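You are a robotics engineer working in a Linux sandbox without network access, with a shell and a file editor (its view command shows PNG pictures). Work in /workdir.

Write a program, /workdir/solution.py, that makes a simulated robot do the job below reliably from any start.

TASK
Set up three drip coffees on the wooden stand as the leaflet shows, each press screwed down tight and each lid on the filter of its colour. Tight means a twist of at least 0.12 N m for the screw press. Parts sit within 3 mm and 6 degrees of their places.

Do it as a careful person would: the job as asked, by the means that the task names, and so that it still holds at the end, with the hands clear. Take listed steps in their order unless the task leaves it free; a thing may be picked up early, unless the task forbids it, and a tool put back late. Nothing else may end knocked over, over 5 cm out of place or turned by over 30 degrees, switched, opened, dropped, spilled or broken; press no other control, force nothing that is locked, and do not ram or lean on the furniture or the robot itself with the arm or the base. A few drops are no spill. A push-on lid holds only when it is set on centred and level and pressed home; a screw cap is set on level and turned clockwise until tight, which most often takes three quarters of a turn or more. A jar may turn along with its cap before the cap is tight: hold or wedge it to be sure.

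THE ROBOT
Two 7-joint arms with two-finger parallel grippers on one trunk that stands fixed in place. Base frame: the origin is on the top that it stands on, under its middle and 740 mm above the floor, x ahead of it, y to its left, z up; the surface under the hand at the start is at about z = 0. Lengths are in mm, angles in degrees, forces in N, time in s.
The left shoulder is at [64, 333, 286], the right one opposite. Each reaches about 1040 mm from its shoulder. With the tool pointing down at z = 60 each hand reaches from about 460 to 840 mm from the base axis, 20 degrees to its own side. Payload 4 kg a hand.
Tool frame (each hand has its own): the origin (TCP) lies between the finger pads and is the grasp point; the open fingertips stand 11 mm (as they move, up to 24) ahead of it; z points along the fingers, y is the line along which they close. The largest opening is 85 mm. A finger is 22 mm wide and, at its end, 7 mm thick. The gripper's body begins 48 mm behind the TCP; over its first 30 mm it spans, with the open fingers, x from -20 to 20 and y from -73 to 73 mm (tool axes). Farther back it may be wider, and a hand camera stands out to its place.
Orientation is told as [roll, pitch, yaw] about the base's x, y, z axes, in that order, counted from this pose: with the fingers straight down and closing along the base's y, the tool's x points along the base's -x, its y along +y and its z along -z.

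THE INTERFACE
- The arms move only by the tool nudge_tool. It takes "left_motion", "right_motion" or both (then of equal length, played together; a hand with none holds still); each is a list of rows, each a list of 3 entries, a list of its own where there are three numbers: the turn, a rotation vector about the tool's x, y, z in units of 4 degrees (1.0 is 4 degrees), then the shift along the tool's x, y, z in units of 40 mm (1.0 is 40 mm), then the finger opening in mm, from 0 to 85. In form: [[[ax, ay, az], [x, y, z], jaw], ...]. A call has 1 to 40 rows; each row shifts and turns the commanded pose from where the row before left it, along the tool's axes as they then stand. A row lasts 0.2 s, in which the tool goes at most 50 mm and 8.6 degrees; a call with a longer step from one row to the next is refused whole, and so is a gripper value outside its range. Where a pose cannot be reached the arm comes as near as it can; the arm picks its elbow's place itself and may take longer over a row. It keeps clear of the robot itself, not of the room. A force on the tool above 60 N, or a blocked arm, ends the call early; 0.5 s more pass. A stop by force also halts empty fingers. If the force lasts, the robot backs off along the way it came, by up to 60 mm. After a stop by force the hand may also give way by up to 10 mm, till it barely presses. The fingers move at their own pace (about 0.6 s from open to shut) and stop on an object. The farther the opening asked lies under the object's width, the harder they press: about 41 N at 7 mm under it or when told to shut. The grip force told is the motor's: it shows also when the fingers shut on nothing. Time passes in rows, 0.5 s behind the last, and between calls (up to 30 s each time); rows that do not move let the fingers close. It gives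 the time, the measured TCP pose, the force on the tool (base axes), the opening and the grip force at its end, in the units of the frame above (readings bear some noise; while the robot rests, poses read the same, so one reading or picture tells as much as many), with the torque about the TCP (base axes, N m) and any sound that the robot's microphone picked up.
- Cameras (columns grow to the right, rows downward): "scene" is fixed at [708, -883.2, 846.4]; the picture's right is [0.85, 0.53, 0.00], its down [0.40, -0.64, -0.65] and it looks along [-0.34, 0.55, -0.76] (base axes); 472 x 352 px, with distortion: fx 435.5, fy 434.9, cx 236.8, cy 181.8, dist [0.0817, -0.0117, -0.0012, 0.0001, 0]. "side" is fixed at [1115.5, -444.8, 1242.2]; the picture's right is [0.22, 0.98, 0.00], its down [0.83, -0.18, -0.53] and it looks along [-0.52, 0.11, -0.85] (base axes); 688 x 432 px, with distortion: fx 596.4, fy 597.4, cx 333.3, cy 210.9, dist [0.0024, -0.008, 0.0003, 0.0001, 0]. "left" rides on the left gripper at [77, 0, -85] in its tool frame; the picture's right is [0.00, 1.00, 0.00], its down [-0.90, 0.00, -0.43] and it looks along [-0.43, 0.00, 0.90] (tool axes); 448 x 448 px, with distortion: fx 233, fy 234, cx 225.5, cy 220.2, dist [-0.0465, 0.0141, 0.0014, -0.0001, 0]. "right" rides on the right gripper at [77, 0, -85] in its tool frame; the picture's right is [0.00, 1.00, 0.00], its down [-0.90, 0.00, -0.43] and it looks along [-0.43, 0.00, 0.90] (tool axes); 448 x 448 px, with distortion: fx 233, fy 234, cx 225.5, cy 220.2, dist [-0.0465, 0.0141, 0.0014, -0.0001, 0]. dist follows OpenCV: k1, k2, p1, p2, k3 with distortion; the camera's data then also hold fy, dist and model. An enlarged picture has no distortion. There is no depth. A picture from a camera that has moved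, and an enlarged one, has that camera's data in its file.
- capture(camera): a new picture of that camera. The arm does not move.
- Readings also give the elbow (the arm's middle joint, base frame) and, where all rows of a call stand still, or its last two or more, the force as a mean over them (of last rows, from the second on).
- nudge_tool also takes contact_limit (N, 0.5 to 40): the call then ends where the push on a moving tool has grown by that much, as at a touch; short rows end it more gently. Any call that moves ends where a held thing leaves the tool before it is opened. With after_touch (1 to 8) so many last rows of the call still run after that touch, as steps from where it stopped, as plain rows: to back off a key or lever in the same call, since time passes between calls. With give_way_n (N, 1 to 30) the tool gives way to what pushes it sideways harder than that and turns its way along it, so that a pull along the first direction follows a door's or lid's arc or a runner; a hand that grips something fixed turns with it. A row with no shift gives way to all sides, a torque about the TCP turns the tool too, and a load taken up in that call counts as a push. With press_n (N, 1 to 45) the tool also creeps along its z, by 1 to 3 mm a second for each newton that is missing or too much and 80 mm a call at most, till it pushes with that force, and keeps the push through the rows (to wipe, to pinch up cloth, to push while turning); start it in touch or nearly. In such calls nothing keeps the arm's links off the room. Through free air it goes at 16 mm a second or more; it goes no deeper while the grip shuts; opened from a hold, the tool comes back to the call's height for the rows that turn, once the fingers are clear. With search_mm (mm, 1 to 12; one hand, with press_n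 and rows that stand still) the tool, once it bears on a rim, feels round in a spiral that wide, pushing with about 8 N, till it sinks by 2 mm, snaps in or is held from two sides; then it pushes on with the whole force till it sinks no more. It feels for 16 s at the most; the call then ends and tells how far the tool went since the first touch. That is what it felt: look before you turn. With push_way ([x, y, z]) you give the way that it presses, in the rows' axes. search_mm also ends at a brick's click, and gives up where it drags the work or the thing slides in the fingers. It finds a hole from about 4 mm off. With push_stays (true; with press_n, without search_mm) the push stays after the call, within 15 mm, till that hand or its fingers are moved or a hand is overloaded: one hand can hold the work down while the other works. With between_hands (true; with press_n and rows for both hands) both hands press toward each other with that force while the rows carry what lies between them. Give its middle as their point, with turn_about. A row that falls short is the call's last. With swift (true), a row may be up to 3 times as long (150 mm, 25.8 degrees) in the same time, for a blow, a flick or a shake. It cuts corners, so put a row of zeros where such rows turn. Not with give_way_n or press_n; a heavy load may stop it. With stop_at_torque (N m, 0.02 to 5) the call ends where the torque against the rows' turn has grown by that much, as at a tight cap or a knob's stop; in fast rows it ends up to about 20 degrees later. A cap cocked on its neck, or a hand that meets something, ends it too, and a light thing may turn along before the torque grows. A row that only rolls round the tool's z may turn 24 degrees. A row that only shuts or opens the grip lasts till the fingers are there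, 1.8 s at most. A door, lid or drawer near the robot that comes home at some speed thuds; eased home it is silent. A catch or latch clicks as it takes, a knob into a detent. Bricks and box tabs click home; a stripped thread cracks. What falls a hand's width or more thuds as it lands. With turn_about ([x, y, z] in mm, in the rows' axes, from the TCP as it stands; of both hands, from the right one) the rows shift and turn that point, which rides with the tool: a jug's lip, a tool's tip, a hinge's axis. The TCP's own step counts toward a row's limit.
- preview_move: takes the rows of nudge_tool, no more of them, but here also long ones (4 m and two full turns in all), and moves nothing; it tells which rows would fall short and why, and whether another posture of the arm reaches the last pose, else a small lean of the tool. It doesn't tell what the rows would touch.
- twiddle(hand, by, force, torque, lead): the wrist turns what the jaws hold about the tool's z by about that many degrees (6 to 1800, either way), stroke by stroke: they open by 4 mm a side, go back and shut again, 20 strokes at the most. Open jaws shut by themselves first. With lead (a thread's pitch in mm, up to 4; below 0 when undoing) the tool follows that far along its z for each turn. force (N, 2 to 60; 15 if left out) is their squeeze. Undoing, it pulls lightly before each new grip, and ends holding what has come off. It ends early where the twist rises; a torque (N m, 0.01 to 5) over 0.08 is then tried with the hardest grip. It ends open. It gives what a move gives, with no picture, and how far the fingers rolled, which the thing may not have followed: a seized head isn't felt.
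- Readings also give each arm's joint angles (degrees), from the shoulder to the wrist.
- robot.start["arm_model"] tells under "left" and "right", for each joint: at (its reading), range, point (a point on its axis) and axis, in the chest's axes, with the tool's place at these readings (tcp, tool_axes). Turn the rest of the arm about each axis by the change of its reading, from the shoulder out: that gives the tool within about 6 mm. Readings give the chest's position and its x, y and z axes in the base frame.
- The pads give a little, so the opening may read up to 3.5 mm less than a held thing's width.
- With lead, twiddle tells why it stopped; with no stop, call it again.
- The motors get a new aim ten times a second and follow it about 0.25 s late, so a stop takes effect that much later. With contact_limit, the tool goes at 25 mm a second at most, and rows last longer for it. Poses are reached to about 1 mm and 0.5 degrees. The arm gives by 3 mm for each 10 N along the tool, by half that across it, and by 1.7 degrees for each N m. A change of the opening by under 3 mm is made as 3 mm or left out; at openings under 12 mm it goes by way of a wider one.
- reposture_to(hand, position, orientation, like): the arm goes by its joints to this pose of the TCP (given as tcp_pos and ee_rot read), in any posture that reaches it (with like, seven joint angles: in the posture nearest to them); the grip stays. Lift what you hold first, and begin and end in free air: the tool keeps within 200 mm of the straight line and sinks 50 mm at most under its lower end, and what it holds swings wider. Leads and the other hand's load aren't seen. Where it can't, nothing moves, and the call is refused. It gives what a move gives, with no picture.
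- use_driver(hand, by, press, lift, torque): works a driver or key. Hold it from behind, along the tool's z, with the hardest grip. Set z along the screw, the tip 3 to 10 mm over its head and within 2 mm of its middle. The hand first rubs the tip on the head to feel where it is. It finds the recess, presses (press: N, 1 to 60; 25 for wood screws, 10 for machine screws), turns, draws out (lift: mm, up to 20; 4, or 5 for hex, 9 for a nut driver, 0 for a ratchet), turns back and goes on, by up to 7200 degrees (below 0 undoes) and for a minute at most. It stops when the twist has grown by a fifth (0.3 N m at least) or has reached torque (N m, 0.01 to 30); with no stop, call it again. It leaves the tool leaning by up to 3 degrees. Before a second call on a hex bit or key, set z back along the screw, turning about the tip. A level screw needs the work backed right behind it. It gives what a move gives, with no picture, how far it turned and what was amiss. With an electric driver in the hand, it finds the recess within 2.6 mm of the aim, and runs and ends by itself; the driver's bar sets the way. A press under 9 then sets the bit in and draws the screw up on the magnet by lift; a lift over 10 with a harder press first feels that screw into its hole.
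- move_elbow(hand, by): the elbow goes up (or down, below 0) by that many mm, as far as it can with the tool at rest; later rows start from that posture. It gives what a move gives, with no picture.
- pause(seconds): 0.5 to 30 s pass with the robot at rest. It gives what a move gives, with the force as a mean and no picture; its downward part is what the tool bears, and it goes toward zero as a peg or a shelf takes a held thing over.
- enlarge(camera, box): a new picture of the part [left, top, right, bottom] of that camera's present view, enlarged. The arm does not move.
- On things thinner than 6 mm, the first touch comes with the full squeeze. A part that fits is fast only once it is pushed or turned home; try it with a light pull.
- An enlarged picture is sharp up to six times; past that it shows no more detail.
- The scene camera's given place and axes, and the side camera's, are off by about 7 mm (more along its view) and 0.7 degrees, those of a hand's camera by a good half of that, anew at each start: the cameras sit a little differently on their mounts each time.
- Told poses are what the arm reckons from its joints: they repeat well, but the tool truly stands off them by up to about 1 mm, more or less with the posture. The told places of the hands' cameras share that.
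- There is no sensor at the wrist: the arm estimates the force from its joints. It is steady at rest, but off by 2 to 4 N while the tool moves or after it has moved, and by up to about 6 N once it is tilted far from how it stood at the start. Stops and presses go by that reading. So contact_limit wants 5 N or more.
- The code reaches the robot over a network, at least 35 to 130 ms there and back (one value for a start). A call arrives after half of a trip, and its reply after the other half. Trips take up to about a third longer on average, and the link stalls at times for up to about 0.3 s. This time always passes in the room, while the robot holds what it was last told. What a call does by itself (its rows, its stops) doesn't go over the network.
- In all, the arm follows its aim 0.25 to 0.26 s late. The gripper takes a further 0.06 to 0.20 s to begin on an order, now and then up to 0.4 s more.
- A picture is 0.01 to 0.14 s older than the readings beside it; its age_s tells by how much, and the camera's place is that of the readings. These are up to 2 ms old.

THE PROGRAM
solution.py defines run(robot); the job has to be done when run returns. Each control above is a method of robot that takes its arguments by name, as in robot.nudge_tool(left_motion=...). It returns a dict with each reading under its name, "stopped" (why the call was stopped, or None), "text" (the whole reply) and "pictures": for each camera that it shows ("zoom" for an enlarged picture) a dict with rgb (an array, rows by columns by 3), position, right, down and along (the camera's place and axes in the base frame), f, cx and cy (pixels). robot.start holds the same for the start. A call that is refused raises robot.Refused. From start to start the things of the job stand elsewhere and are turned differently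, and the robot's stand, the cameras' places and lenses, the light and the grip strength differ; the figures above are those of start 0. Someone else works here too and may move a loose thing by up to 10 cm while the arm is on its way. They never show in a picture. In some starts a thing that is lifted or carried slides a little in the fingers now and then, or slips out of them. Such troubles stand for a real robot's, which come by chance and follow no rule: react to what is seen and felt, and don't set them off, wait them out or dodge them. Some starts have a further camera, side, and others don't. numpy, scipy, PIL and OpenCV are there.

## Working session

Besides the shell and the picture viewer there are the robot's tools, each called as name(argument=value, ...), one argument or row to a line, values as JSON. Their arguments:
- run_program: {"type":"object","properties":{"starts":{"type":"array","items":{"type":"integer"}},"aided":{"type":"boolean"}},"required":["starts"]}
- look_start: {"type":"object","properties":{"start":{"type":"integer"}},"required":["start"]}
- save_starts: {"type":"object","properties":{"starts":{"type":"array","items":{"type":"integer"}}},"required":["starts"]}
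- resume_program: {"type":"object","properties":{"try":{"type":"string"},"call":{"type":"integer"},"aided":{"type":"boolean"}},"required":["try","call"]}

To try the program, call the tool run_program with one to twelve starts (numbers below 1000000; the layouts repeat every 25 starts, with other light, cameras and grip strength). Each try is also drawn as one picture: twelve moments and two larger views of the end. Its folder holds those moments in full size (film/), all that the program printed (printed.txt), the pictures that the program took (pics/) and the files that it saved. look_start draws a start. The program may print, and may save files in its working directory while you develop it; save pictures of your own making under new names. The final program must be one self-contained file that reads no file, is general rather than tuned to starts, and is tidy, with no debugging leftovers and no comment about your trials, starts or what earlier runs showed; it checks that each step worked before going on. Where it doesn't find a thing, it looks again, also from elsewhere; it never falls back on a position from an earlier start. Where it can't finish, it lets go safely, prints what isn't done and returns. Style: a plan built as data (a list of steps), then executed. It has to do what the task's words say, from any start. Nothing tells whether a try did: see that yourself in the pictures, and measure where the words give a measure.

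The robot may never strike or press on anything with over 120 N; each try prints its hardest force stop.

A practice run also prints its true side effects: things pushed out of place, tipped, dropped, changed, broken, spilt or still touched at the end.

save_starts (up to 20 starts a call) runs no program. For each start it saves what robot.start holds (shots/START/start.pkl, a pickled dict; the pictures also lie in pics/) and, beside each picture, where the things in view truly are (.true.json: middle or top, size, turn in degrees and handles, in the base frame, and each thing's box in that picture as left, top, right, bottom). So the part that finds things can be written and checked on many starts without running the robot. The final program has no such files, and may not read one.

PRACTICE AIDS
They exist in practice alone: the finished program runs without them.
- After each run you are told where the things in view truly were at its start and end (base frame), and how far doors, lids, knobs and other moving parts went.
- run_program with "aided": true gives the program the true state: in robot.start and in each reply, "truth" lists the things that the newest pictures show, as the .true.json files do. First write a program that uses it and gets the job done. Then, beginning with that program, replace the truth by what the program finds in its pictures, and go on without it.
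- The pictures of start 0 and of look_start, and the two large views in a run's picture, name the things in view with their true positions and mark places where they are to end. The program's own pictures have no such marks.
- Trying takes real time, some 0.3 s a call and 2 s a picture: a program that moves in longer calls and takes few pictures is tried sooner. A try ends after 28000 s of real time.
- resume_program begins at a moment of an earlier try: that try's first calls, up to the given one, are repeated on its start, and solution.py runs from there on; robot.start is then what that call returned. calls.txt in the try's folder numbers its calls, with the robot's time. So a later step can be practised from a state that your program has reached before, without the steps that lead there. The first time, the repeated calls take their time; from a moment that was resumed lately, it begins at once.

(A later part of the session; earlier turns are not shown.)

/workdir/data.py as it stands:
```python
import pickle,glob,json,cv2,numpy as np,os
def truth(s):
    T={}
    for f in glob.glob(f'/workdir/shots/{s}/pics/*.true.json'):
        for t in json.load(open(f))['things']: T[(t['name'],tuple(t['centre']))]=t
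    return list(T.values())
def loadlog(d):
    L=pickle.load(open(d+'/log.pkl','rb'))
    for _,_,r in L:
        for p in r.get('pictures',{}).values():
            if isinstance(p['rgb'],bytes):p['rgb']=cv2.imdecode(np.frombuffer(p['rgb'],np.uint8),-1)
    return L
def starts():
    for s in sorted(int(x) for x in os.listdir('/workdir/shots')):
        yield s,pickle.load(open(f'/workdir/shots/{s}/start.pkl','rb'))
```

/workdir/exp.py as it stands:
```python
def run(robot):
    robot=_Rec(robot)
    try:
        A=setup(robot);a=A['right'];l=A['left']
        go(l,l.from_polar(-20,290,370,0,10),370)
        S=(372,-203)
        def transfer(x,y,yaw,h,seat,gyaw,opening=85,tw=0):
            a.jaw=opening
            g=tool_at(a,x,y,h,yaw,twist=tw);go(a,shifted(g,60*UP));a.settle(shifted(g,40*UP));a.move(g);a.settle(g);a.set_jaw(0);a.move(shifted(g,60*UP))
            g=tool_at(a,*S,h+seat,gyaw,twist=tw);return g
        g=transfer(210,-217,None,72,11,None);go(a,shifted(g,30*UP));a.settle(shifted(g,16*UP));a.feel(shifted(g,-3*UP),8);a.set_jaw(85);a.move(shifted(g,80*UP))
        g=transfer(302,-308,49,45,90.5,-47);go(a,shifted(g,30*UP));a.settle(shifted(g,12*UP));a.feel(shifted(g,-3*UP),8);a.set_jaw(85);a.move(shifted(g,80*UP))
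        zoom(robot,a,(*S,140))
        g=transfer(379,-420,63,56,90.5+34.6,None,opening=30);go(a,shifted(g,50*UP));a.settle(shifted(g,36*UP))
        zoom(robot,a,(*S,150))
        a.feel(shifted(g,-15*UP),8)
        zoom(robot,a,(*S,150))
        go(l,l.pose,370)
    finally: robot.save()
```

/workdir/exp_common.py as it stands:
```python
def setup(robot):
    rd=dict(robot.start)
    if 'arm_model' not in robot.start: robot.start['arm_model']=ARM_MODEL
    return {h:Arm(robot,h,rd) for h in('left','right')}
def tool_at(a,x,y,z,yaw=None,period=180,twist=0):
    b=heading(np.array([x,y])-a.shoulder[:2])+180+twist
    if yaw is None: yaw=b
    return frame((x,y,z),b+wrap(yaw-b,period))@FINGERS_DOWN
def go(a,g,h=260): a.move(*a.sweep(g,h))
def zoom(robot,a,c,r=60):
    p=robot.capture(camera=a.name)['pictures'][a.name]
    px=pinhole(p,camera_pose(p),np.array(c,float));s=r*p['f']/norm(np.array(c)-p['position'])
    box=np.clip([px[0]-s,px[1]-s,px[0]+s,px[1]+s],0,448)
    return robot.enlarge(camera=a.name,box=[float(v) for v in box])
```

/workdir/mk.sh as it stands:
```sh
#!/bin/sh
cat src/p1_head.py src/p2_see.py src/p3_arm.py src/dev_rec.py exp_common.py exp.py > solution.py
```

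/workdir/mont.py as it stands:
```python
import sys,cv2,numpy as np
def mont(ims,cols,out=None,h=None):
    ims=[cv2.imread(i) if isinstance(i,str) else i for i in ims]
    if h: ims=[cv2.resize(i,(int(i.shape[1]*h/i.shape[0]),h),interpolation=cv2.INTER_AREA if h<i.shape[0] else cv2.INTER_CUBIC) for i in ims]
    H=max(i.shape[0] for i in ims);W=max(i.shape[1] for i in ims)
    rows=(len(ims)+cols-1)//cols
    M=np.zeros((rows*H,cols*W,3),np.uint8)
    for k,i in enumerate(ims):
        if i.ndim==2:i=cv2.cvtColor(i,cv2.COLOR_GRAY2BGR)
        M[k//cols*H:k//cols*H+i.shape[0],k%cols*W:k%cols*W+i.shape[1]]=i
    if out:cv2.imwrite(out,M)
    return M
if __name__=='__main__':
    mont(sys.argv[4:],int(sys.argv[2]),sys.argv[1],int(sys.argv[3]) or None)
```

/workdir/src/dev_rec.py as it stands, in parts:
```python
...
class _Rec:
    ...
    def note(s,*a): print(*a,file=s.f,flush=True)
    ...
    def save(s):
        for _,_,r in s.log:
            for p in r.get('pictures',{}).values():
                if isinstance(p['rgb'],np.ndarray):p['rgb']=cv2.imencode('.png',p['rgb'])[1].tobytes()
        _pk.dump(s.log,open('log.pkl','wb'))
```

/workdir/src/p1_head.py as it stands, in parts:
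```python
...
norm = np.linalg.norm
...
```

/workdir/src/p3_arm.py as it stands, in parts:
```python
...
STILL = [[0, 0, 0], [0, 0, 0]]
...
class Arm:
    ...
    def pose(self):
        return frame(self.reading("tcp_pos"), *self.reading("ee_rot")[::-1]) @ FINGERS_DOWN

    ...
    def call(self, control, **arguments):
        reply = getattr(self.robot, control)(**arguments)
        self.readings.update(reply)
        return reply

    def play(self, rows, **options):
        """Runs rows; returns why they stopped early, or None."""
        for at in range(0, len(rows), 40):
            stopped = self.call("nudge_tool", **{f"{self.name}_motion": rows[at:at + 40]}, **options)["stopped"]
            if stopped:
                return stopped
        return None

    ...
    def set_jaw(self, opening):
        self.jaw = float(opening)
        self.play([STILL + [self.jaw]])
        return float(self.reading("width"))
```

View /workdir/runs/009_start6/film.png

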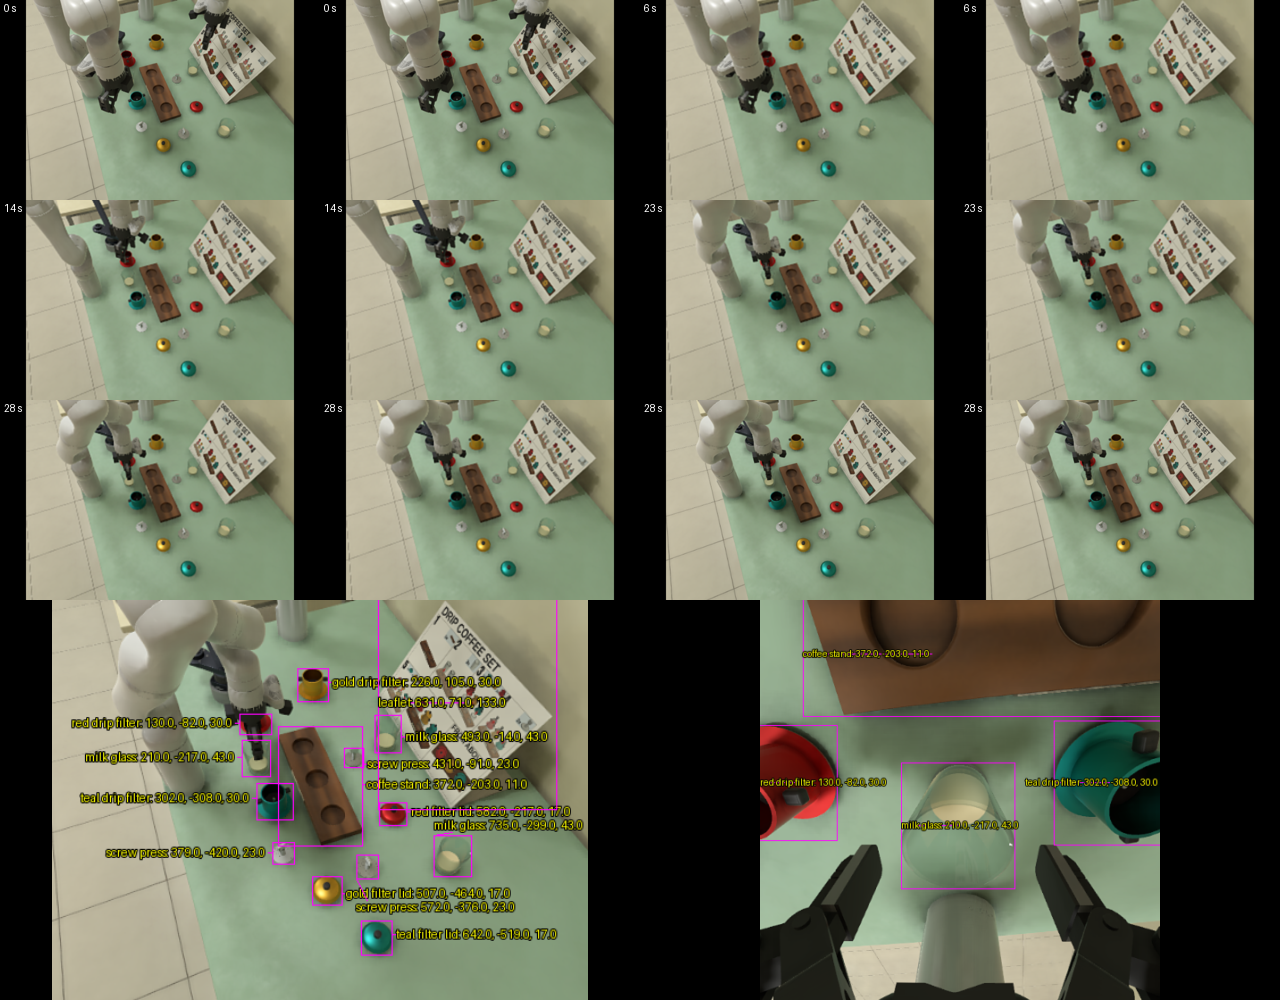

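```bash
cd /workdir; sed -i 's/transfer(210,-217,None/transfer(493,-14,None/' exp.py; ./mk.sh
```

```text
(no output)
```

run_program(
  starts=[6],
  aided=true,
)

```text
start 6: the program ran to its end; ended at 90 s after 54 calls; force stops 0; side effects: drip press1 is still touched; picture: runs/010_start6/film.png
truly, at the start (base frame, mm): coffee stand middle [372.0, -203.0, 11.0], turned -47.0 degrees; milk glass middle [210.0, -217.0, 43.0], turned -174.0 degrees; red drip filter middle [130.0, -82.0, 30.0], turned 126.0 degrees; red filter lid middle [582.0, -217.0, 17.0], turned 43.0 degrees; milk glass middle [735.0, -299.0, 43.0], turned -95.0 degrees; gold drip filter middle [226.0, 105.0, 30.0], turned 23.0 degrees; gold filter lid middle [507.0, -464.0, 17.0], turned -163.0 degrees; milk glass middle [493.0, -14.0, 43.0], turned 45.0 degrees; teal drip filter middle [302.0, -308.0, 30.0], turned 49.0 degrees; teal filter lid middle [642.0, -519.0, 17.0], turned -98.0 degrees; screw press middle [379.0, -420.0, 23.0], turned 63.0 degrees; screw press middle [572.0, -376.0, 23.0], turned 137.0 degrees; screw press middle [431.0, -91.0, 23.0], turned -156.0 degrees; leaflet middle [631.0, 71.0, 133.0], turned -46.0 degrees
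truly, at the end (base frame, mm): coffee stand middle [372.0, -203.0, 11.0], turned -47.0 degrees; milk glass middle [210.0, -217.0, 43.0], turned -174.0 degrees; red drip filter middle [130.0, -82.0, 30.0], turned 126.0 degrees; red filter lid middle [582.0, -217.0, 17.0], turned 43.0 degrees; milk glass middle [735.0, -299.0, 43.0], turned -95.0 degrees; gold drip filter middle [226.0, 105.0, 30.0], turned 23.0 degrees; gold filter lid middle [507.0, -464.0, 17.0], turned -163.0 degrees; milk glass middle [372.0, -203.0, 53.0], turned 32.0 degrees; teal drip filter middle [372.0, -204.0, 119.0], turned -46.0 degrees; teal filter lid middle [642.0, -519.0, 17.0], turned -98.0 degrees; screw press middle [372.0, -204.0, 139.0], turned 22.0 degrees; screw press middle [572.0, -376.0, 23.0], turned 137.0 degrees; screw press middle [431.0, -91.0, 23.0], turned -156.0 degrees; leaflet middle [631.0, 71.0, 133.0], turned -46.0 degrees
```

```bash
cd /workdir; cat runs/010_start6/lines.txt | cut -c1-330; ls runs/010_start6/pics; python3 mont.py tmp/a.png 3 440 $(ls runs/010_start6/pics/*zoom*.png)
```

```text
1 nudge_t l 26  t 5.8 [382.6, 212.4, 369.8] [0.1, 10.2, 160.0] F [0.1, 0.1, -0.4] T [0.24, 0.02, 0.13] w 85.3 0.1 q7 2 
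2 nudge_t r 40  t 14.4 [513.6, -108.9, 259.6] [0.2, 0.0, -177.8] F [1.4, 1.4, 0.7] T [-0.22, 0.31, 0.01] w 85.3 0.0 q7 -29 
3 nudge_t r 13  t 17.6 [492.3, -14.8, 131.8] [0.2, -0.2, -143.6] F [1.0, 2.8, 0.2] T [-0.29, 0.19, -0.04] w 85.3 0.1 q7 -10 
4 nudge_t r 2  t 18.6 [493.2, -13.6, 112.0] [-0.1, 0.2, -144.1] F [1.1, 2.8, -0.3] T [-0.36, 0.2, -0.02] w 85.3 0.0 q7 -11 
5 nudge_t r 2  t 19.6 [492.2, -14.2, 112.0] [-0.1, 0.2, -143.6] F [1.0, 2.6, 0.0] T [-0.33, 0.19, 0.06] w 85.3 0.0 q7 -11 
6 nudge_t r 2  t 20.6 [493.2, -13.8, 112.0] [-0.3, -0.3, -144.1] F [1.3, 2.8, 0.5] T [-0.42, 0.22, 0.11] w 85.3 0.1 q7 -11 
7 nudge_t r 2  t 21.8 [493.2, -14.3, 72.5] [0.3, 0.0, -143.6] F [-0.1, 0.8, 0.1] T [-0.08, 0.19, 0.08] w 85.3 0.0 q7 -13 
8 nudge_t r 2  t 22.8 [492.8, -13.6, 72.0] [-0.1, 0.2, -144.1] F [1.3, 2.6, 0.3] T [-0.38, 0.41, 0.02] w 85.3 0.0 q7 -13 
9 nudge_t r 2  t 23.8 [493.1, -14.7, 72.1] [-0.1, 0.1, -144.1] F [1.4, 2.2, 0.4] T [-0.32, 0.39, 0.03] w 85.3 0.1 q7 -13 
10 nudge_t r 2  t 24.8 [493.3, -13.7, 72.0] [0.3, 0.0, -143.6] F [0.8, 1.5, 0.5] T [-0.24, 0.24, 0.1] w 85.3 0.1 q7 -13 
11 nudge_t r 1  t 26.6 [493.4, -13.4, 71.8] [0.2, -0.3, -143.6] F [2.6, 1.5, 0.2] T [-0.31, 0.51, 0.14] w 65.3 35.5 q7 -12 
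12 nudge_t r 3  t 27.8 [492.5, -14.4, 132.2] [0.2, 0.0, -144.1] F [1.8, 2.8, -1.8] T [-0.34, 0.39, -0.02] w 65.3 35.7 q7 -12 
13 nudge_t r 19  t 32.1 [372.1, -203.2, 112.3] [-0.2, 0.2, -157.4] F [0.4, 1.6, -1.5] T [-0.01, 0.19, -0.02] w 65.3 35.6 q7 -9 
14 nudge_t r 2  t 33.1 [372.0, -203.2, 99.2] [-0.2, -0.3, -157.9] F [0.7, 2.0, -0.5] T [-0.28, 0.21, 0.13] w 65.3 35.3 q7 -10 
15 nudge_t r 4 {'contact_limit': 8} t 34.5 [373.4, -202.3, 81.8] [0.2, 0.1, -158.0] F [2.2, 1.6, 2.7] T [-0.13, 0.27, 0.05] w 65.3 35.8 q7 -12 
16 nudge_t r 1  t 35.7 [372.7, -202.7, 80.1] [0.2, 0.1, -158.0] F [1.8, 2.8, 0.4] T [-0.3, 0.28, 0.0] w 85.3 0.1 q7 -12 
17 nudge_t r 3  t 36.9 [371.9, -203.2, 163.3] [0.3, 0.2, -158.0] F [1.9, 1.2, 0.7] T [-0.04, 0.41, 0.05] w 85.3 0.1 q7 -7 
18 nudge_t r 19  t 41.4 [302.3, -308.0, 105.4] [-0.4, -0.1, -131.0] F [1.2, 1.8, -0.1] T [-0.19, 0.22, 0.01] w 85.3 0.1 q7 40 
19 nudge_t r 3  t 42.6 [301.7, -308.5, 85.1] [0.3, 0.1, -131.0] F [1.8, 2.0, 0.6] T [-0.14, 0.3, 0.1] w 85.3 0.1 q7 38 
20 nudge_t r 2  t 43.6 [302.2, -307.4, 84.6] [-0.2, 0.0, -131.0] F [1.6, 2.7, 0.6] T [-0.24, 0.28, 0.12] w 85.3 0.0 q7 38 
21 nudge_t r 2  t 44.5 [302.5, -308.3, 84.6] [-0.2, 0.0, -131.0] F [2.4, 2.2, 0.2] T [-0.18, 0.45, 0.03] w 85.3 0.2 q7 38 
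22 nudge_t r 2  t 45.6 [301.5, -307.7, 45.6] [0.3, -0.2, -131.0] F [2.0, 1.5, -0.4] T [-0.14, 0.49, 0.16] w 85.3 0.0 q7 35 
23 nudge_t r 2  t 46.6 [302.3, -307.8, 44.6] [-0.1, 0.0, -131.0] F [2.3, 1.8, 0.1] T [-0.23, 0.49, 0.12] w 85.3 0.1 q7 36 
24 nudge_t r 2  t 47.6 [302.0, -308.5, 45.3] [-0.1, 0.1, -131.0] F [3.7, 1.3, 0.2] T [-0.16, 0.77, 0.01] w 85.3 0.0 q7 36 
25 nudge_t r 2  t 48.6 [301.8, -308.0, 45.2] [-0.1, 0.0, -131.0] F [3.2, 0.2, 0.6] T [0.01, 0.69, -0.06] w 85.3 0.1 q7 36 
26 nudge_t r 1  t 50.2 [302.1, -308.0, 45.2] [-0.1, 0.1, -131.0] F [3.0, -0.2, 0.4] T [0.07, 0.63, -0.04] w 59.5 35.6 q7 36 
27 nudge_t r 3  t 51.4 [301.5, -307.7, 105.3] [-0.1, 0.0, -131.0] F [1.8, 1.7, -1.2] T [-0.29, 0.28, -0.05] w 59.5 35.7 q7 39 
28 nudge_t r 29  t 57.9 [371.1, -202.9, 165.1] [0.1, 0.1, 133.2] F [1.4, 0.7, -1.4] T [-0.15, 0.24, 0.04] w 59.5 35.8 q7 -76 
29 nudge_t r 2  t 58.9 [372.3, -202.9, 147.2] [0.1, 0.1, 133.2] F [1.8, 1.7, -0.7] T [-0.14, 0.36, 0.11] w 59.5 35.7 q7 -78 
30 nudge_t r 2  t 59.9 [372.4, -202.8, 147.4] [-0.2, 0.2, 132.8] F [1.7, 1.7, -1.1] T [-0.12, 0.33, 0.05] w 59.5 35.5 q7 -78 
31 nudge_t r 2  t 60.9 [372.4, -202.8, 147.4] [-0.2, 0.2, 132.8] F [1.6, 1.5, -0.9] T [-0.09, 0.33, 0.05] w 59.5 35.8 q7 -78 
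32 nudge_t r 3 {'contact_limit': 8} t 62.0 [372.1, -202.4, 134.3] [-0.1, 0.1, 133.4] F [2.4, 3.2, 3.4] T [0.01, 0.17, 0.05] w 59.5 35.5 q7 -78 
33 nudge_t r 1  t 63.1 [371.7, -204.0, 132.5] [0.3, -0.2, 133.4] F [0.8, 1.5, 1.3] T [-0.24, 0.38, 0.02] w 85.3 0.0 q7 -78 
34 nudge_t r 3  t 64.3 [371.6, -203.0, 215.7] [-0.1, 0.0, 132.9] F [1.8, 2.6, -0.3] T [-0.28, 0.3, -0.08] w 85.3 0.0 q7 -74 
35 capture {'camera': 'right'} 
36 enlarge {'camera': 'right', 'box': [146, 142, 304, 300]} 
37 nudge_t r 30  t 71.1 [378.3, -419.5, 115.1] [-0.1, 0.1, -117.3] F [1.6, 1.9, 0.2] T [-0.1, 0.32, 0.02] w 30.4 0.1 q7 70 
38 nudge_t r 2  t 72.1 [378.9, -420.1, 96.0] [-0.1, 0.1, -116.8] F [1.4, 2.0, 0.5] T [-0.27, 0.31, 0.0] w 30.4 0.0 q7 69 
39 nudge_t r 2  t 73.1 [378.8, -420.0, 57.0] [0.0, -0.2, -116.9] F [2.3, 2.3, -0.5] T [-0.24, 0.51, 0.07] w 30.4 0.1 q7 66 
40 nudge_t r 2  t 74.1 [379.1, -420.2, 55.3] [0.1, -0.2, -116.9] F [1.9, 1.5, -0.5] T [-0.08, 0.51, 0.06] w 30.4 0.0 q7 66 
41 nudge_t r 2  t 75.1 [379.5, -420.4, 56.0] [-0.3, 0.1, -117.4] F [1.2, 2.0, 1.4] T [-0.18, 0.46, 0.02] w 30.4 0.0 q7 66 
42 nudge_t r 2  t 76.1 [378.3, -419.2, 56.4] [0.4, 0.2, -116.9] F [1.3, 1.4, 0.6] T [-0.14, 0.34, 0.01] w 30.4 0.0 q7 66 
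43 nudge_t r 1  t 77.3 [378.4, -419.3, 56.2] [0.4, 0.2, -116.9] F [1.0, 1.4, 0.7] T [-0.14, 0.31, -0.01] w 6.8 35.5 q7 66 
44 nudge_t r 3  t 78.5 [379.3, -420.0, 116.3] [-0.1, 0.0, -116.9] F [2.1, 1.6, -0.9] T [-0.15, 0.45, -0.08] w 6.8 35.9 q7 70 
45 nudge_t r 19  t 82.9 [372.2, -202.9, 230.7] [0.0, -0.1, -157.9] F [1.0, 1.9, 0.8] T [-0.23, 0.26, 0.12] w 6.8 36.1 q7 -6 
46 nudge_t r 2  t 83.9 [372.7, -203.1, 217.0] [0.0, -0.1, -157.9] F [0.4, 1.4, 0.0] T [-0.18, 0.18, 0.06] w 6.8 35.8 q7 -6 
47 nudge_t r 2  t 84.9 [371.6, -203.9, 216.8] [0.0, -0.1, -157.9] F [0.4, 1.7, 0.0] T [-0.23, 0.19, 0.03] w 6.8 35.5 q7 -6 
48 nudge_t r 2  t 85.9 [372.0, -202.4, 217.7] [0.0, 0.4, -157.9] F [1.2, 1.3, 0.2] T [-0.16, 0.29, -0.02] w 6.8 35.3 q7 -6 
49 capture {'camera': 'right'} 
50 enlarge {'camera': 'right', 'box': [144, 144, 308, 308]} 
51 nudge_t r 11 {'contact_limit': 8} t 89.2 [373.0, -202.9, 172.1] [0.0, -0.1, -157.9] F [1.9, 1.7, 0.4] T [-0.14, 0.22, 0.12] w 6.8 35.8 q7 -9 {'stopped': "stopped in row 11 (right hand): the force on the tool changed by as much as was asked; the commanded pose now lies on the row's line, as far along as the tool got", 'stopped
52 capture {'camera': 'right'} 
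53 enlarge {'camera': 'right', 'box': [119, 158, 331, 370]} 
54 nudge_t l 2  t 90.4 [382.8, 211.9, 369.8] [0.0, 10.2, 159.9] F [0.6, 0.2, -0.5] T [0.2, 0.07, 0.07] w 85.3 0.0 q7 2 
000_left.json
000_left.png
000_right.json
000_right.png
000_scene.json
000_scene.png
000_side.json
000_side.png
044_right.json
044_right.png
045_zoom.json
045_zoom.png
061_right.json
061_right.png
062_zoom.json
062_zoom.png
065_right.json
065_right.png
066_zoom.json
066_zoom.png
```

View /workdir/tmp/a.png

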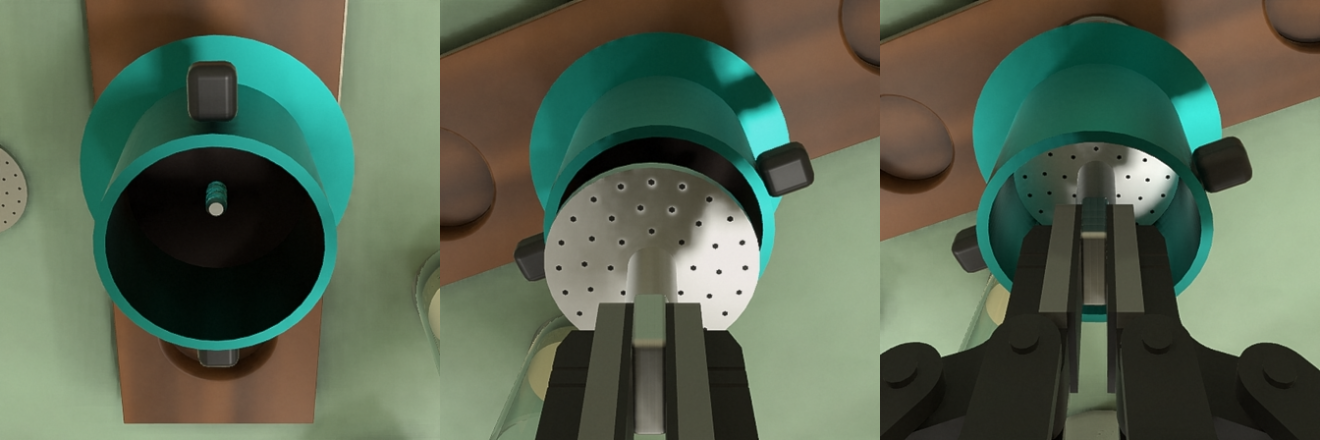

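```bash
cd /workdir; tail -5 runs/010_start6/calls.txt; python3 - <<'EOF'
import pickle
d=pickle.load(open('shots/6/start.pkl','rb'))
m=d['arm_model']
print(m['right']['range'],m['left']['range'])
open('exp_common.py','a').write('ARM_MODEL='+repr(m)+'\n')
from data import *
L=loadlog('runs/010_start6')
print({k:v for k,v in L[51][2].items() if 'stop' in k or k=='text'})
print([t for t in L[53][2]['truth'] if 'press' in t['name'] or 'teal drip' in t['name']])
EOF
cat > exp.py <<'EOF'
def run(robot):
    robot=_Rec(robot)
    try:
        robot.start.update(robot.pause(seconds=0.5))
        A=setup(robot);a=A['right'];l=A['left'];a.jaw=0
        def tr():
            r=robot.capture(camera='right')
            robot.note([(t['name'][:8],t['centre'],t['yaw'],t['tilt']) for t in r['truth'] if norm(np.array(t['centre'][:2])-[372,-203])<20])
        a.play([STILL+[0]]*5,press_n=6)
        a.call('pause',seconds=1)
        for k in range(4):
            a.play([[[0,0,2],[0,0,0],0]]*4,press_n=6,stop_at_torque=0.25)
        tr()
        for k in range(2):
            a.set_jaw(18);a.play([[[0,0,-5],[0,0,0],18]]*9);a.set_jaw(0)
            for k in range(3):
                a.play([[[0,0,2],[0,0,0],0]]*7+[[[0,0,1],[0,0,0],0]],press_n=6,stop_at_torque=0.25)
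            tr()
    finally: robot.save()
EOF
./mk.sh
```

```text
50 86.2 s enlarge
51 89.2 s nudge_tool
52 89.3 s capture
53 89.4 s enlarge
54 90.4 s nudge_tool
[[-175.0, 175.0], [-126.0, 126.0], [-175.0, 175.0], [2.0, 145.0], [-175.0, 175.0], [-117.0, 117.0], [-175.0, 175.0]] [[-175.0, 175.0], [-126.0, 126.0], [-175.0, 175.0], [2.0, 145.0], [-175.0, 175.0], [-117.0, 117.0], [-175.0, 175.0]]
{'stopped': "stopped in row 11 (right hand): the force on the tool changed by as much as was asked; the commanded pose now lies on the row's line, as far along as the tool got", 'text': "t: 89.2\nleft_tcp_pos: [382.8, 211.9, 369.7]\nleft_ee_rot: [0.0, 10.2, 159.9]\nleft_ft_force: [0.7, 0.1, -0.5]\nleft_wrist_torque: [0.2, 0.07, 0.08]\nleft_width: 85.3\nleft_finger_force: 0.0\nleft_joint angles: [-5.9, -2.9, -23.9, 98.4, -1.6, 74.1, 2.4]\nleft_elbow: [35.9, 333.2, 706.0]\nright_tcp_pos: [373.0, -202.9, 172.1]\nright_ee_rot: [0.0, -0.1, -157.9]\nright_ft_force: [1.9, 1.7, 0.4]\nright_wrist_torque: [-0.14, 0.22, 0.12]\nright_width: 6.8\nright_finger_force: 35.8\nright_joint angles: [2.5, 16.3, -23.8, 117.1, 8.7, 48.3, -9.2]\nright_elbow: [176.2, -331.0, 690.2]\nright joints allow a turn about the tool's z of: [180.0, -260.0]\nchest position: [-0.0, -0.0, 285.7]\nchest axes: [[1.0, 0.0, 0.0], [0.0, 1.0, 0.0], [0.0, 0.0, 1.0]]\nstopped in row 11 (right hand): the force on the tool changed by as much as was asked; the commanded pose now lies on the row's line, as far along as the tool got", 'stopped in row 11 (right hand)': "the force on the tool changed by as much as was asked; the commanded pose now lies on the row's line, as far along as the tool got"}
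[{'name': 'teal drip filter', 'centre': [372.0, -203.0, 119.0], 'size': [88.0, 88.0, 60.0], 'yaw': -46.0, 'tilt': 0, 'foot_top_z': [89.0, 149.0]}, {'name': 'screw press', 'centre': [372.0, -203.0, 139.0], 'size': [52.0, 49.0, 46.0], 'yaw': 22.0, 'tilt': 0, 'foot_top_z': [116.0, 162.0], 'handles': [[372.0, -204.0, 154.0]]}, {'name': 'screw press', 'centre': [572.0, -376.0, 23.0], 'size': [52.0, 49.0, 46.0], 'yaw': 137.0, 'tilt': 0, 'foot_top_z': [0.0, 46.0], 'handles': [[572.0, -376.0, 38.0]]}, {'name': 'screw press', 'centre': [431.0, -91.0, 23.0], 'size': [52.0, 49.0, 46.0], 'yaw': -156.0, 'tilt': 0, 'foot_top_z': [0.0, 46.0], 'handles': [[431.0, -91.0, 38.0]]}]
```

resume_program(
  try="runs/010_start6",
  call=54,
  aided=true,
)

```text
start 6: the program ran to its end; ended at 127 s after 22 calls; force stops 0; side effects: drip press1 is still touched; picture: runs/011_start6/film.png
truly, at the start (base frame, mm): coffee stand middle [372.0, -203.0, 11.0], turned -47.0 degrees; milk glass middle [210.0, -217.0, 43.0], turned -174.0 degrees; red drip filter middle [130.0, -82.0, 30.0], turned 126.0 degrees; red filter lid middle [582.0, -217.0, 17.0], turned 43.0 degrees; milk glass middle [735.0, -299.0, 43.0], turned -95.0 degrees; gold drip filter middle [226.0, 105.0, 30.0], turned 23.0 degrees; gold filter lid middle [507.0, -464.0, 17.0], turned -163.0 degrees; milk glass middle [493.0, -14.0, 43.0], turned 45.0 degrees; teal drip filter middle [302.0, -308.0, 30.0], turned 49.0 degrees; teal filter lid middle [642.0, -519.0, 17.0], turned -98.0 degrees; screw press middle [379.0, -420.0, 23.0], turned 63.0 degrees; screw press middle [572.0, -376.0, 23.0], turned 137.0 degrees; screw press middle [431.0, -91.0, 23.0], turned -156.0 degrees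; leaflet middle [631.0, 71.0, 133.0], turned -46.0 degrees
truly, at the end (base frame, mm): coffee stand middle [372.0, -203.0, 11.0], turned -47.0 degrees; milk glass middle [210.0, -217.0, 43.0], turned -174.0 degrees; red drip filter middle [130.0, -82.0, 30.0], turned 126.0 degrees; red filter lid middle [582.0, -217.0, 17.0], turned 43.0 degrees; milk glass middle [735.0, -299.0, 43.0], turned -95.0 degrees; gold drip filter middle [226.0, 105.0, 30.0], turned 23.0 degrees; gold filter lid middle [507.0, -464.0, 17.0], turned -163.0 degrees; milk glass middle [373.0, -203.0, 53.0], turned 28.0 degrees; teal drip filter middle [372.0, -205.0, 119.0], turned -83.0 degrees; teal filter lid middle [642.0, -519.0, 17.0], turned -98.0 degrees; screw press middle [372.0, -205.0, 138.0], turned -117.0 degrees; screw press middle [572.0, -376.0, 23.0], turned 137.0 degrees; screw press middle [431.0, -91.0, 23.0], turned -156.0 degrees; leaflet middle [631.0, 71.0, 133.0], turned -46.0 degrees
```

```bash
cd /workdir; cat runs/011_start6/lines.txt | cut -c1-420
```

```text
1 pause r 0 {'seconds': 0.5} t 91.5 [372.2, -203.2, 172.0] [-0.1, 0.0, -157.9] F [2.3, 2.2, 0.2] T [-0.06, 0.11, 0.15] w 6.8 35.2 q7 -9 
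2 nudge_t r 5 {'press_n': 6} t 93.1 [372.5, -203.0, 171.9] [0.0, -0.1, -157.9] F [0.9, 1.8, 5.4] T [-0.11, 0.24, 0.14] w 6.8 35.8 q7 -9 
3 pause r 0 {'seconds': 1} t 94.7 [372.5, -203.0, 171.9] [0.0, -0.1, -157.9] F [0.9, 1.7, 5.3] T [-0.1, 0.2, 0.14] w 6.8 35.6 q7 -9 
4 nudge_t r 4 {'press_n': 6, 'stop_at_torque': 0.25} t 96.1 [372.8, -203.1, 171.8] [0.0, -0.2, 170.2] F [0.2, 1.8, 7.0] T [-0.16, 0.17, 0.04] w 6.8 35.6 q7 -38 
5 nudge_t r 4 {'press_n': 6, 'stop_at_torque': 0.25} t 97.7 [372.5, -203.1, 171.7] [0.0, -0.1, 138.1] F [1.1, 3.4, 7.1] T [-0.41, 0.43, 0.13] w 6.8 35.9 q7 -67 
6 nudge_t r 4 {'press_n': 6, 'stop_at_torque': 0.25} t 99.2 [372.5, -203.1, 171.6] [0.2, -0.1, 106.3] F [1.4, 0.9, 6.2] T [-0.16, 0.46, 0.11] w 6.8 35.7 q7 -96 
7 nudge_t r 4 {'press_n': 6, 'stop_at_torque': 0.25} t 100.6 [372.6, -202.8, 171.6] [0.2, 0.1, 74.1] F [1.4, 0.8, 6.8] T [-0.07, 0.15, 0.08] w 6.8 35.3 q7 -126 
8 capture {'camera': 'right'} 
[('coffee s', [372.0, -203.0, 11.0], -47.0, 0), ('milk gla', [373.0, -203.0, 53.0], 31.0, 0), ('teal dri', [372.0, -203.0, 119.0], -50.0, 0), ('screw pr', [372.0, -203.0, 139.0], -106.0, 0)]
9 nudge_t r 1  t 102.4 [372.6, -202.7, 171.7] [0.3, 0.3, 74.2] F [2.0, 1.2, -0.6] T [-0.13, 0.32, 0.08] w 17.9 0.1 q7 -126 
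10 nudge_t r 9  t 105.5 [372.3, -203.6, 169.0] [0.0, 0.0, -105.8] F [1.6, 2.9, -0.2] T [-0.32, 0.43, -0.03] w 17.9 0.3 q7 -8 
11 nudge_t r 1  t 106.7 [372.3, -203.2, 170.3] [0.1, 0.1, -105.8] F [1.3, 1.9, 4.0] T [-0.17, 0.38, 0.04] w 7.3 35.8 q7 -7 
12 nudge_t r 8 {'press_n': 6, 'stop_at_torque': 0.25} t 108.9 [372.3, -202.3, 170.1] [0.0, 0.1, -165.5] F [1.0, 3.1, 7.8] T [-0.15, 0.41, 0.2] w 6.8 36.0 q7 -53 
13 nudge_t r 8 {'press_n': 6, 'stop_at_torque': 0.25} t 111.2 [372.8, -202.4, 170.1] [-0.1, -0.2, 134.4] F [2.4, 3.3, 4.8] T [-0.16, 0.4, 0.0] w 6.8 35.9 q7 -96 
14 nudge_t r 8 {'press_n': 6, 'stop_at_torque': 0.25} t 113.9 [373.6, -202.4, 169.8] [0.0, -0.3, 74.5] F [3.0, 3.1, 6.5] T [-0.16, 0.57, 0.01] w 6.8 35.9 q7 -144 
15 capture {'camera': 'right'} 
[('coffee s', [372.0, -203.0, 11.0], -47.0, 0), ('milk gla', [373.0, -203.0, 53.0], 30.0, 0), ('teal dri', [372.0, -205.0, 119.0], 116.0, 0), ('screw pr', [372.0, -205.0, 139.0], -106.0, 0)]
16 nudge_t r 1  t 115.4 [373.6, -202.3, 169.8] [0.0, -0.3, 74.6] F [2.2, 1.1, -0.2] T [-0.08, 0.45, -0.1] w 17.9 0.1 q7 -144 
17 nudge_t r 9  t 118.4 [372.6, -203.1, 167.2] [0.0, 0.1, -105.6] F [1.9, 2.0, 0.3] T [-0.32, 0.26, 0.05] w 17.9 0.3 q7 -10 
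18 nudge_t r 1  t 119.6 [372.6, -202.8, 167.1] [0.0, 0.1, -105.7] F [1.8, 2.1, 1.1] T [-0.27, 0.21, 0.05] w 11.2 36.3 q7 -10 
19 nudge_t r 8 {'press_n': 6, 'stop_at_torque': 0.25} t 122.3 [372.3, -202.8, 166.9] [0.0, 0.0, -165.6] F [1.2, 0.9, 5.4] T [-0.07, 0.39, 0.0] w 11.2 35.2 q7 -57 
20 nudge_t r 8 {'press_n': 6, 'stop_at_torque': 0.25} t 124.6 [373.0, -202.5, 166.9] [-0.2, -0.1, 134.5] F [0.2, 2.8, 8.8] T [-0.07, 0.16, 0.03] w 11.2 35.9 q7 -100 
21 nudge_t r 8 {'press_n': 6, 'stop_at_torque': 0.25} t 126.8 [373.3, -202.6, 166.7] [-0.2, -0.2, 74.0] F [2.5, 2.8, 4.2] T [-0.24, 0.4, 0.04] w 11.2 35.9 q7 -147 
22 capture {'camera': 'right'} 
[('coffee s', [372.0, -203.0, 11.0], -47.0, 0), ('milk gla', [373.0, -203.0, 53.0], 28.0, 0), ('teal dri', [372.0, -205.0, 119.0], -83.0, 0), ('screw pr', [372.0, -205.0, 138.0], -117.0, 0)]
```

```bash
cd /workdir; cat > exp.py <<'EOF'
def run(robot):
    robot=_Rec(robot)
    try:
        robot.start.update(robot.pause(seconds=0.5))
        A=setup(robot);a=A['right'];l=A['left'];a.jaw=0
        def tr():
            r=robot.capture(camera='right')
            robot.note([(t['name'][:8],t['centre'],t['yaw'],t['tilt']) for t in r['truth'] if norm(np.array(t['centre'][:2])-[372,-203])<20][1:])
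        a.play([[[0,0,2],[0,0,0],0]]*11+[[[0,0,.5],[0,0,0],0]],press_n=6,stop_at_torque=0.25)
        tr()
        for k in range(8):
            z=a.pose[2,3]
            a.set_jaw(28);a.play([[[0,0,0],[0,0,-2/40],28]]+[[[0,0,-5],[0,0,0],28]]*9);a.set_jaw(0)
            s=a.play([[[0,0,3],[0,0,0],0]]*15,press_n=6,stop_at_torque=0.25)
            tr()
            if s:break
    finally: robot.save()
EOF
./mk.sh
```

```text
(no output)
```

resume_program(
  try="runs/010_start6",
  call=54,
  aided=true,
)

```text
start 6: the program ran to its end; ended at 197 s after 43 calls; force stops 0; side effects: drip press1 is still touched; picture: runs/012_start6/film.png
truly, at the start (base frame, mm): coffee stand middle [372.0, -203.0, 11.0], turned -47.0 degrees; milk glass middle [210.0, -217.0, 43.0], turned -174.0 degrees; red drip filter middle [130.0, -82.0, 30.0], turned 126.0 degrees; red filter lid middle [582.0, -217.0, 17.0], turned 43.0 degrees; milk glass middle [735.0, -299.0, 43.0], turned -95.0 degrees; gold drip filter middle [226.0, 105.0, 30.0], turned 23.0 degrees; gold filter lid middle [507.0, -464.0, 17.0], turned -163.0 degrees; milk glass middle [493.0, -14.0, 43.0], turned 45.0 degrees; teal drip filter middle [302.0, -308.0, 30.0], turned 49.0 degrees; teal filter lid middle [642.0, -519.0, 17.0], turned -98.0 degrees; screw press middle [379.0, -420.0, 23.0], turned 63.0 degrees; screw press middle [572.0, -376.0, 23.0], turned 137.0 degrees; screw press middle [431.0, -91.0, 23.0], turned -156.0 degrees; leaflet middle [631.0, 71.0, 133.0], turned -46.0 degrees
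truly, at the end (base frame, mm): coffee stand middle [372.0, -203.0, 11.0], turned -47.0 degrees; milk glass middle [210.0, -217.0, 43.0], turned -174.0 degrees; red drip filter middle [130.0, -82.0, 30.0], turned 126.0 degrees; red filter lid middle [582.0, -217.0, 17.0], turned 43.0 degrees; milk glass middle [735.0, -299.0, 43.0], turned -95.0 degrees; gold drip filter middle [226.0, 105.0, 30.0], turned 23.0 degrees; gold filter lid middle [507.0, -464.0, 17.0], turned -163.0 degrees; milk glass middle [372.0, -203.0, 53.0], turned 27.0 degrees; teal drip filter middle [373.0, -204.0, 119.0], turned -93.0 degrees; teal filter lid middle [642.0, -519.0, 17.0], turned -98.0 degrees; screw press middle [373.0, -204.0, 135.0], turned -68.0 degrees; screw press middle [572.0, -376.0, 23.0], turned 137.0 degrees; screw press middle [431.0, -91.0, 23.0], turned -156.0 degrees; leaflet middle [631.0, 71.0, 133.0], turned -46.0 degrees
```

```bash
cd /workdir; cat $(ls -d runs/* | tail -1)/lines.txt | grep -v capture | cut -c1-300
```

```text
1 pause r 0 {'seconds': 0.5} t 91.5 [372.2, -203.2, 172.0] [-0.1, 0.0, -157.9] F [2.3, 2.2, 0.2] T [-0.06, 0.11, 0.15] w 6.8 35.2 q7 -9 
2 nudge_t r 12 {'press_n': 6, 'stop_at_torque': 0.25} t 94.6 [372.6, -203.2, 171.6] [0.1, -0.2, 112.3] F [0.7, 2.7, 4.9] T [-0.09, 0.18, -0.05] w 6.8 35.9 q7 -91 
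[('milk gla', [372.0, -203.0, 53.0], 31.0, 0), ('teal dri', [372.0, -203.0, 119.0], -51.0, 0), ('screw pr', [372.0, -203.0, 139.0], -68.0, 0)]
4 nudge_t r 1  t 96.3 [372.4, -203.4, 171.6] [0.1, -0.1, 112.3] F [1.2, 1.9, 0.1] T [-0.1, 0.21, -0.02] w 28.1 0.0 q7 -91 
5 nudge_t r 10  t 99.4 [372.4, -203.2, 171.6] [-0.2, 0.1, -67.4] F [1.0, 1.9, 0.6] T [-0.13, 0.28, 0.01] w 28.1 0.0 q7 24 
6 nudge_t r 1  t 100.6 [372.4, -203.7, 171.4] [-0.1, 0.0, -67.7] F [2.5, 1.2, 0.4] T [-0.05, 0.33, -0.03] w 6.8 35.1 q7 24 
7 nudge_t r 15 {'press_n': 6, 'stop_at_torque': 0.25} t 107.7 [373.2, -202.2, 170.4] [-0.1, -0.1, 112.0] F [1.1, 3.4, 3.5] T [-0.51, 0.27, 0.07] w 6.8 35.8 q7 -114 
[('milk gla', [372.0, -203.0, 53.0], 31.0, 0), ('teal dri', [373.0, -204.0, 119.0], -58.0, 0), ('screw pr', [373.0, -204.0, 138.0], 112.0, 0)]
9 nudge_t r 1  t 109.5 [373.1, -202.4, 170.5] [0.0, -0.1, 112.1] F [0.4, 3.0, -1.3] T [-0.45, 0.21, 0.05] w 28.1 0.0 q7 -113 
10 nudge_t r 10  t 112.8 [372.3, -203.3, 170.7] [-0.3, 0.2, -67.7] F [1.4, 1.8, 0.6] T [-0.13, 0.22, 0.09] w 28.1 0.3 q7 25 
11 nudge_t r 1  t 114.0 [372.2, -203.6, 170.6] [-0.1, -0.1, -67.7] F [2.3, 1.9, 0.2] T [-0.17, 0.22, 0.04] w 6.8 35.6 q7 25 
12 nudge_t r 15 {'press_n': 6, 'stop_at_torque': 0.25} t 119.2 [372.9, -203.1, 169.7] [-0.1, -0.1, 112.4] F [0.2, 1.2, 4.5] T [-0.17, 0.31, 0.07] w 6.8 35.9 q7 -112 
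[('milk gla', [372.0, -203.0, 53.0], 31.0, 0), ('teal dri', [372.0, -204.0, 119.0], -62.0, 0), ('screw pr', [372.0, -204.0, 138.0], -68.0, 0)]
14 nudge_t r 1  t 121.0 [373.0, -203.1, 169.7] [0.0, -0.2, 112.3] F [0.5, 1.6, -1.0] T [-0.18, 0.26, 0.06] w 28.1 0.1 q7 -112 
15 nudge_t r 10  t 124.2 [371.8, -203.5, 169.5] [-0.1, 0.2, -67.5] F [0.8, 1.9, 0.9] T [-0.1, 0.1, 0.04] w 28.1 0.0 q7 20 
16 nudge_t r 1  t 125.4 [372.7, -203.2, 170.0] [0.0, 0.2, -67.7] F [0.8, 2.5, 1.7] T [-0.1, 0.07, 0.0] w 6.8 35.4 q7 20 
17 nudge_t r 15 {'press_n': 6, 'stop_at_torque': 0.25} t 131.9 [372.9, -203.0, 169.0] [-0.1, 0.0, 112.2] F [1.3, 2.3, 6.8] T [-0.28, 0.43, -0.05] w 6.8 35.6 q7 -118 
[('milk gla', [372.0, -203.0, 53.0], 30.0, 0), ('teal dri', [372.0, -204.0, 119.0], -67.0, 0), ('screw pr', [372.0, -204.0, 137.0], 112.0, 0)]
19 nudge_t r 1  t 133.7 [373.0, -203.0, 169.0] [0.0, 0.0, 112.2] F [2.1, 2.6, -0.5] T [-0.26, 0.46, -0.07] w 28.1 0.1 q7 -118 
20 nudge_t r 10  t 137.0 [372.4, -203.4, 168.8] [-0.1, 0.1, -67.9] F [2.3, 0.7, 0.3] T [-0.06, 0.49, 0.04] w 28.1 0.1 q7 22 
21 nudge_t r 1  t 138.2 [372.7, -203.1, 169.1] [-0.1, 0.1, -67.8] F [2.7, 0.5, 2.3] T [-0.02, 0.45, 0.07] w 6.8 34.9 q7 22 
22 nudge_t r 15 {'press_n': 6, 'stop_at_torque': 0.25} t 144.7 [372.7, -203.1, 168.6] [-0.1, 0.0, 112.1] F [1.1, 2.0, 5.9] T [-0.25, 0.13, 0.24] w 6.8 35.8 q7 -116 
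[('milk gla', [372.0, -203.0, 53.0], 29.0, 0), ('teal dri', [372.0, -204.0, 119.0], -74.0, 0), ('screw pr', [372.0, -204.0, 137.0], -68.0, 0)]
24 nudge_t r 1  t 146.3 [372.6, -203.2, 168.5] [0.0, 0.0, 112.0] F [1.3, 1.8, 0.1] T [-0.18, 0.2, 0.21] w 28.1 0.0 q7 -116 
25 nudge_t r 10  t 149.5 [372.3, -202.7, 168.3] [0.1, 0.1, -67.5] F [1.1, 2.5, -1.2] T [-0.26, 0.27, -0.06] w 28.1 0.1 q7 19 
26 nudge_t r 1  t 150.7 [372.5, -202.8, 168.8] [0.2, 0.0, -67.6] F [2.3, 2.2, 1.2] T [-0.07, 0.33, -0.06] w 6.8 35.4 q7 19 
27 nudge_t r 15 {'press_n': 6, 'stop_at_torque': 0.25} t 159.8 [372.8, -203.1, 168.1] [0.0, -0.1, 112.4] F [1.4, 1.5, 5.5] T [-0.2, 0.28, 0.1] w 6.8 35.8 q7 -119 
[('milk gla', [372.0, -203.0, 53.0], 29.0, 0), ('teal dri', [372.0, -204.0, 119.0], -80.0, 0), ('screw pr', [372.0, -204.0, 137.0], 112.0, 0)]
29 nudge_t r 1  t 161.5 [372.8, -203.2, 168.1] [0.1, -0.1, 112.4] F [1.5, 1.3, 0.0] T [-0.25, 0.33, 0.07] w 28.1 0.0 q7 -119 
30 nudge_t r 10  t 164.9 [372.7, -203.4, 168.7] [-0.3, 0.2, -67.7] F [2.3, 2.2, -0.3] T [-0.33, 0.27, 0.11] w 28.1 0.1 q7 21 
31 nudge_t r 1  t 166.3 [372.5, -203.2, 168.6] [-0.2, -0.1, -67.8] F [2.2, 1.9, -1.0] T [-0.25, 0.31, 0.01] w 6.8 36.1 q7 20 
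32 nudge_t r 15 {'press_n': 6, 'stop_at_torque': 0.25} t 172.2 [372.9, -202.5, 167.5] [-0.1, 0.0, 112.2] F [0.9, 1.0, 8.9] T [-0.15, 0.35, 0.1] w 6.8 35.7 q7 -118 
[('milk gla', [372.0, -203.0, 53.0], 28.0, 0), ('teal dri', [372.0, -204.0, 119.0], -87.0, 0), ('screw pr', [372.0, -204.0, 136.0], -68.0, 0)]
34 nudge_t r 1  t 173.9 [373.0, -202.7, 167.5] [0.0, 0.0, 112.2] F [1.7, 1.0, 0.8] T [-0.15, 0.34, 0.09] w 28.1 0.0 q7 -118 
35 nudge_t r 10  t 177.3 [372.5, -203.5, 166.8] [0.1, 0.0, -67.3] F [0.9, 1.2, 0.9] T [-0.16, 0.29, 0.07] w 28.1 0.0 q7 20 
36 nudge_t r 1  t 178.5 [372.4, -203.3, 167.8] [0.1, 0.1, -67.9] F [2.3, 1.4, 2.0] T [0.02, 0.23, 0.01] w 6.8 36.1 q7 20 
37 nudge_t r 15 {'press_n': 6, 'stop_at_torque': 0.25} t 185.6 [372.6, -203.0, 167.3] [-0.1, 0.1, 112.2] F [3.2, 2.0, 5.2] T [-0.27, 0.42, -0.07] w 6.8 35.3 q7 -119 
[('milk gla', [372.0, -203.0, 53.0], 28.0, 0), ('teal dri', [372.0, -204.0, 119.0], -90.0, 0), ('screw pr', [372.0, -204.0, 136.0], 112.0, 0)]
39 nudge_t r 1  t 187.2 [372.4, -203.0, 167.2] [0.0, 0.0, 112.2] F [2.2, 1.6, 0.1] T [-0.18, 0.41, -0.08] w 28.1 0.1 q7 -119 
40 nudge_t r 10  t 190.7 [372.9, -203.5, 166.8] [-0.4, 0.1, -67.7] F [2.0, 2.1, -0.8] T [-0.21, 0.38, 0.04] w 28.1 0.1 q7 22 
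41 nudge_t r 1  t 191.9 [372.9, -203.4, 167.4] [-0.2, 0.1, -67.6] F [1.5, 1.5, 0.5] T [-0.03, 0.23, 0.05] w 6.8 35.6 q7 22 
42 nudge_t r 15 {'press_n': 6, 'stop_at_torque': 0.25} t 197.1 [373.3, -202.5, 166.6] [-0.1, 0.0, 112.2] F [2.1, 2.4, 6.5] T [-0.17, 0.52, 0.15] w 6.8 35.5 q7 -116 
[('milk gla', [372.0, -203.0, 53.0], 27.0, 0), ('teal dri', [373.0, -204.0, 119.0], -93.0, 0), ('screw pr', [373.0, -204.0, 135.0], -68.0, 0)]
```

```bash
cd /workdir; tail -2 runs/012_start6/calls.txt; cat > exp.py <<'EOF'
def run(robot):
    robot=_Rec(robot)
    try:
        robot.start.update(robot.pause(seconds=0.5))
        A=setup(robot);a=A['right'];l=A['left'];a.jaw=0
        def tr():
            r=robot.capture(camera='right')
            robot.note([(t['name'][:8],t['centre'],t['yaw'],t['tilt']) for t in r['truth'] if norm(np.array(t['centre'][:2])-[372,-203])<20][1:])
        up=2
        for k in range(4):
            a.set_jaw(28);a.play([[[0,0,0],[0,0,-up/40],28]]+[[[0,0,-5],[0,0,0],28]]*9);a.set_jaw(0)
            a.play([STILL+[0]]*6,press_n=20);up=6
            for j in range(3):
                s=a.play([[[0,0,1.5],[0,0,0],0]]*10,press_n=20,stop_at_torque=0.25)
                tr()
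                if s:break
            if s:break
        a.call('pause',seconds=1)
    finally: robot.save()
EOF
./mk.sh
```

```text
96 197.1 s nudge_tool
97 197.2 s capture
```

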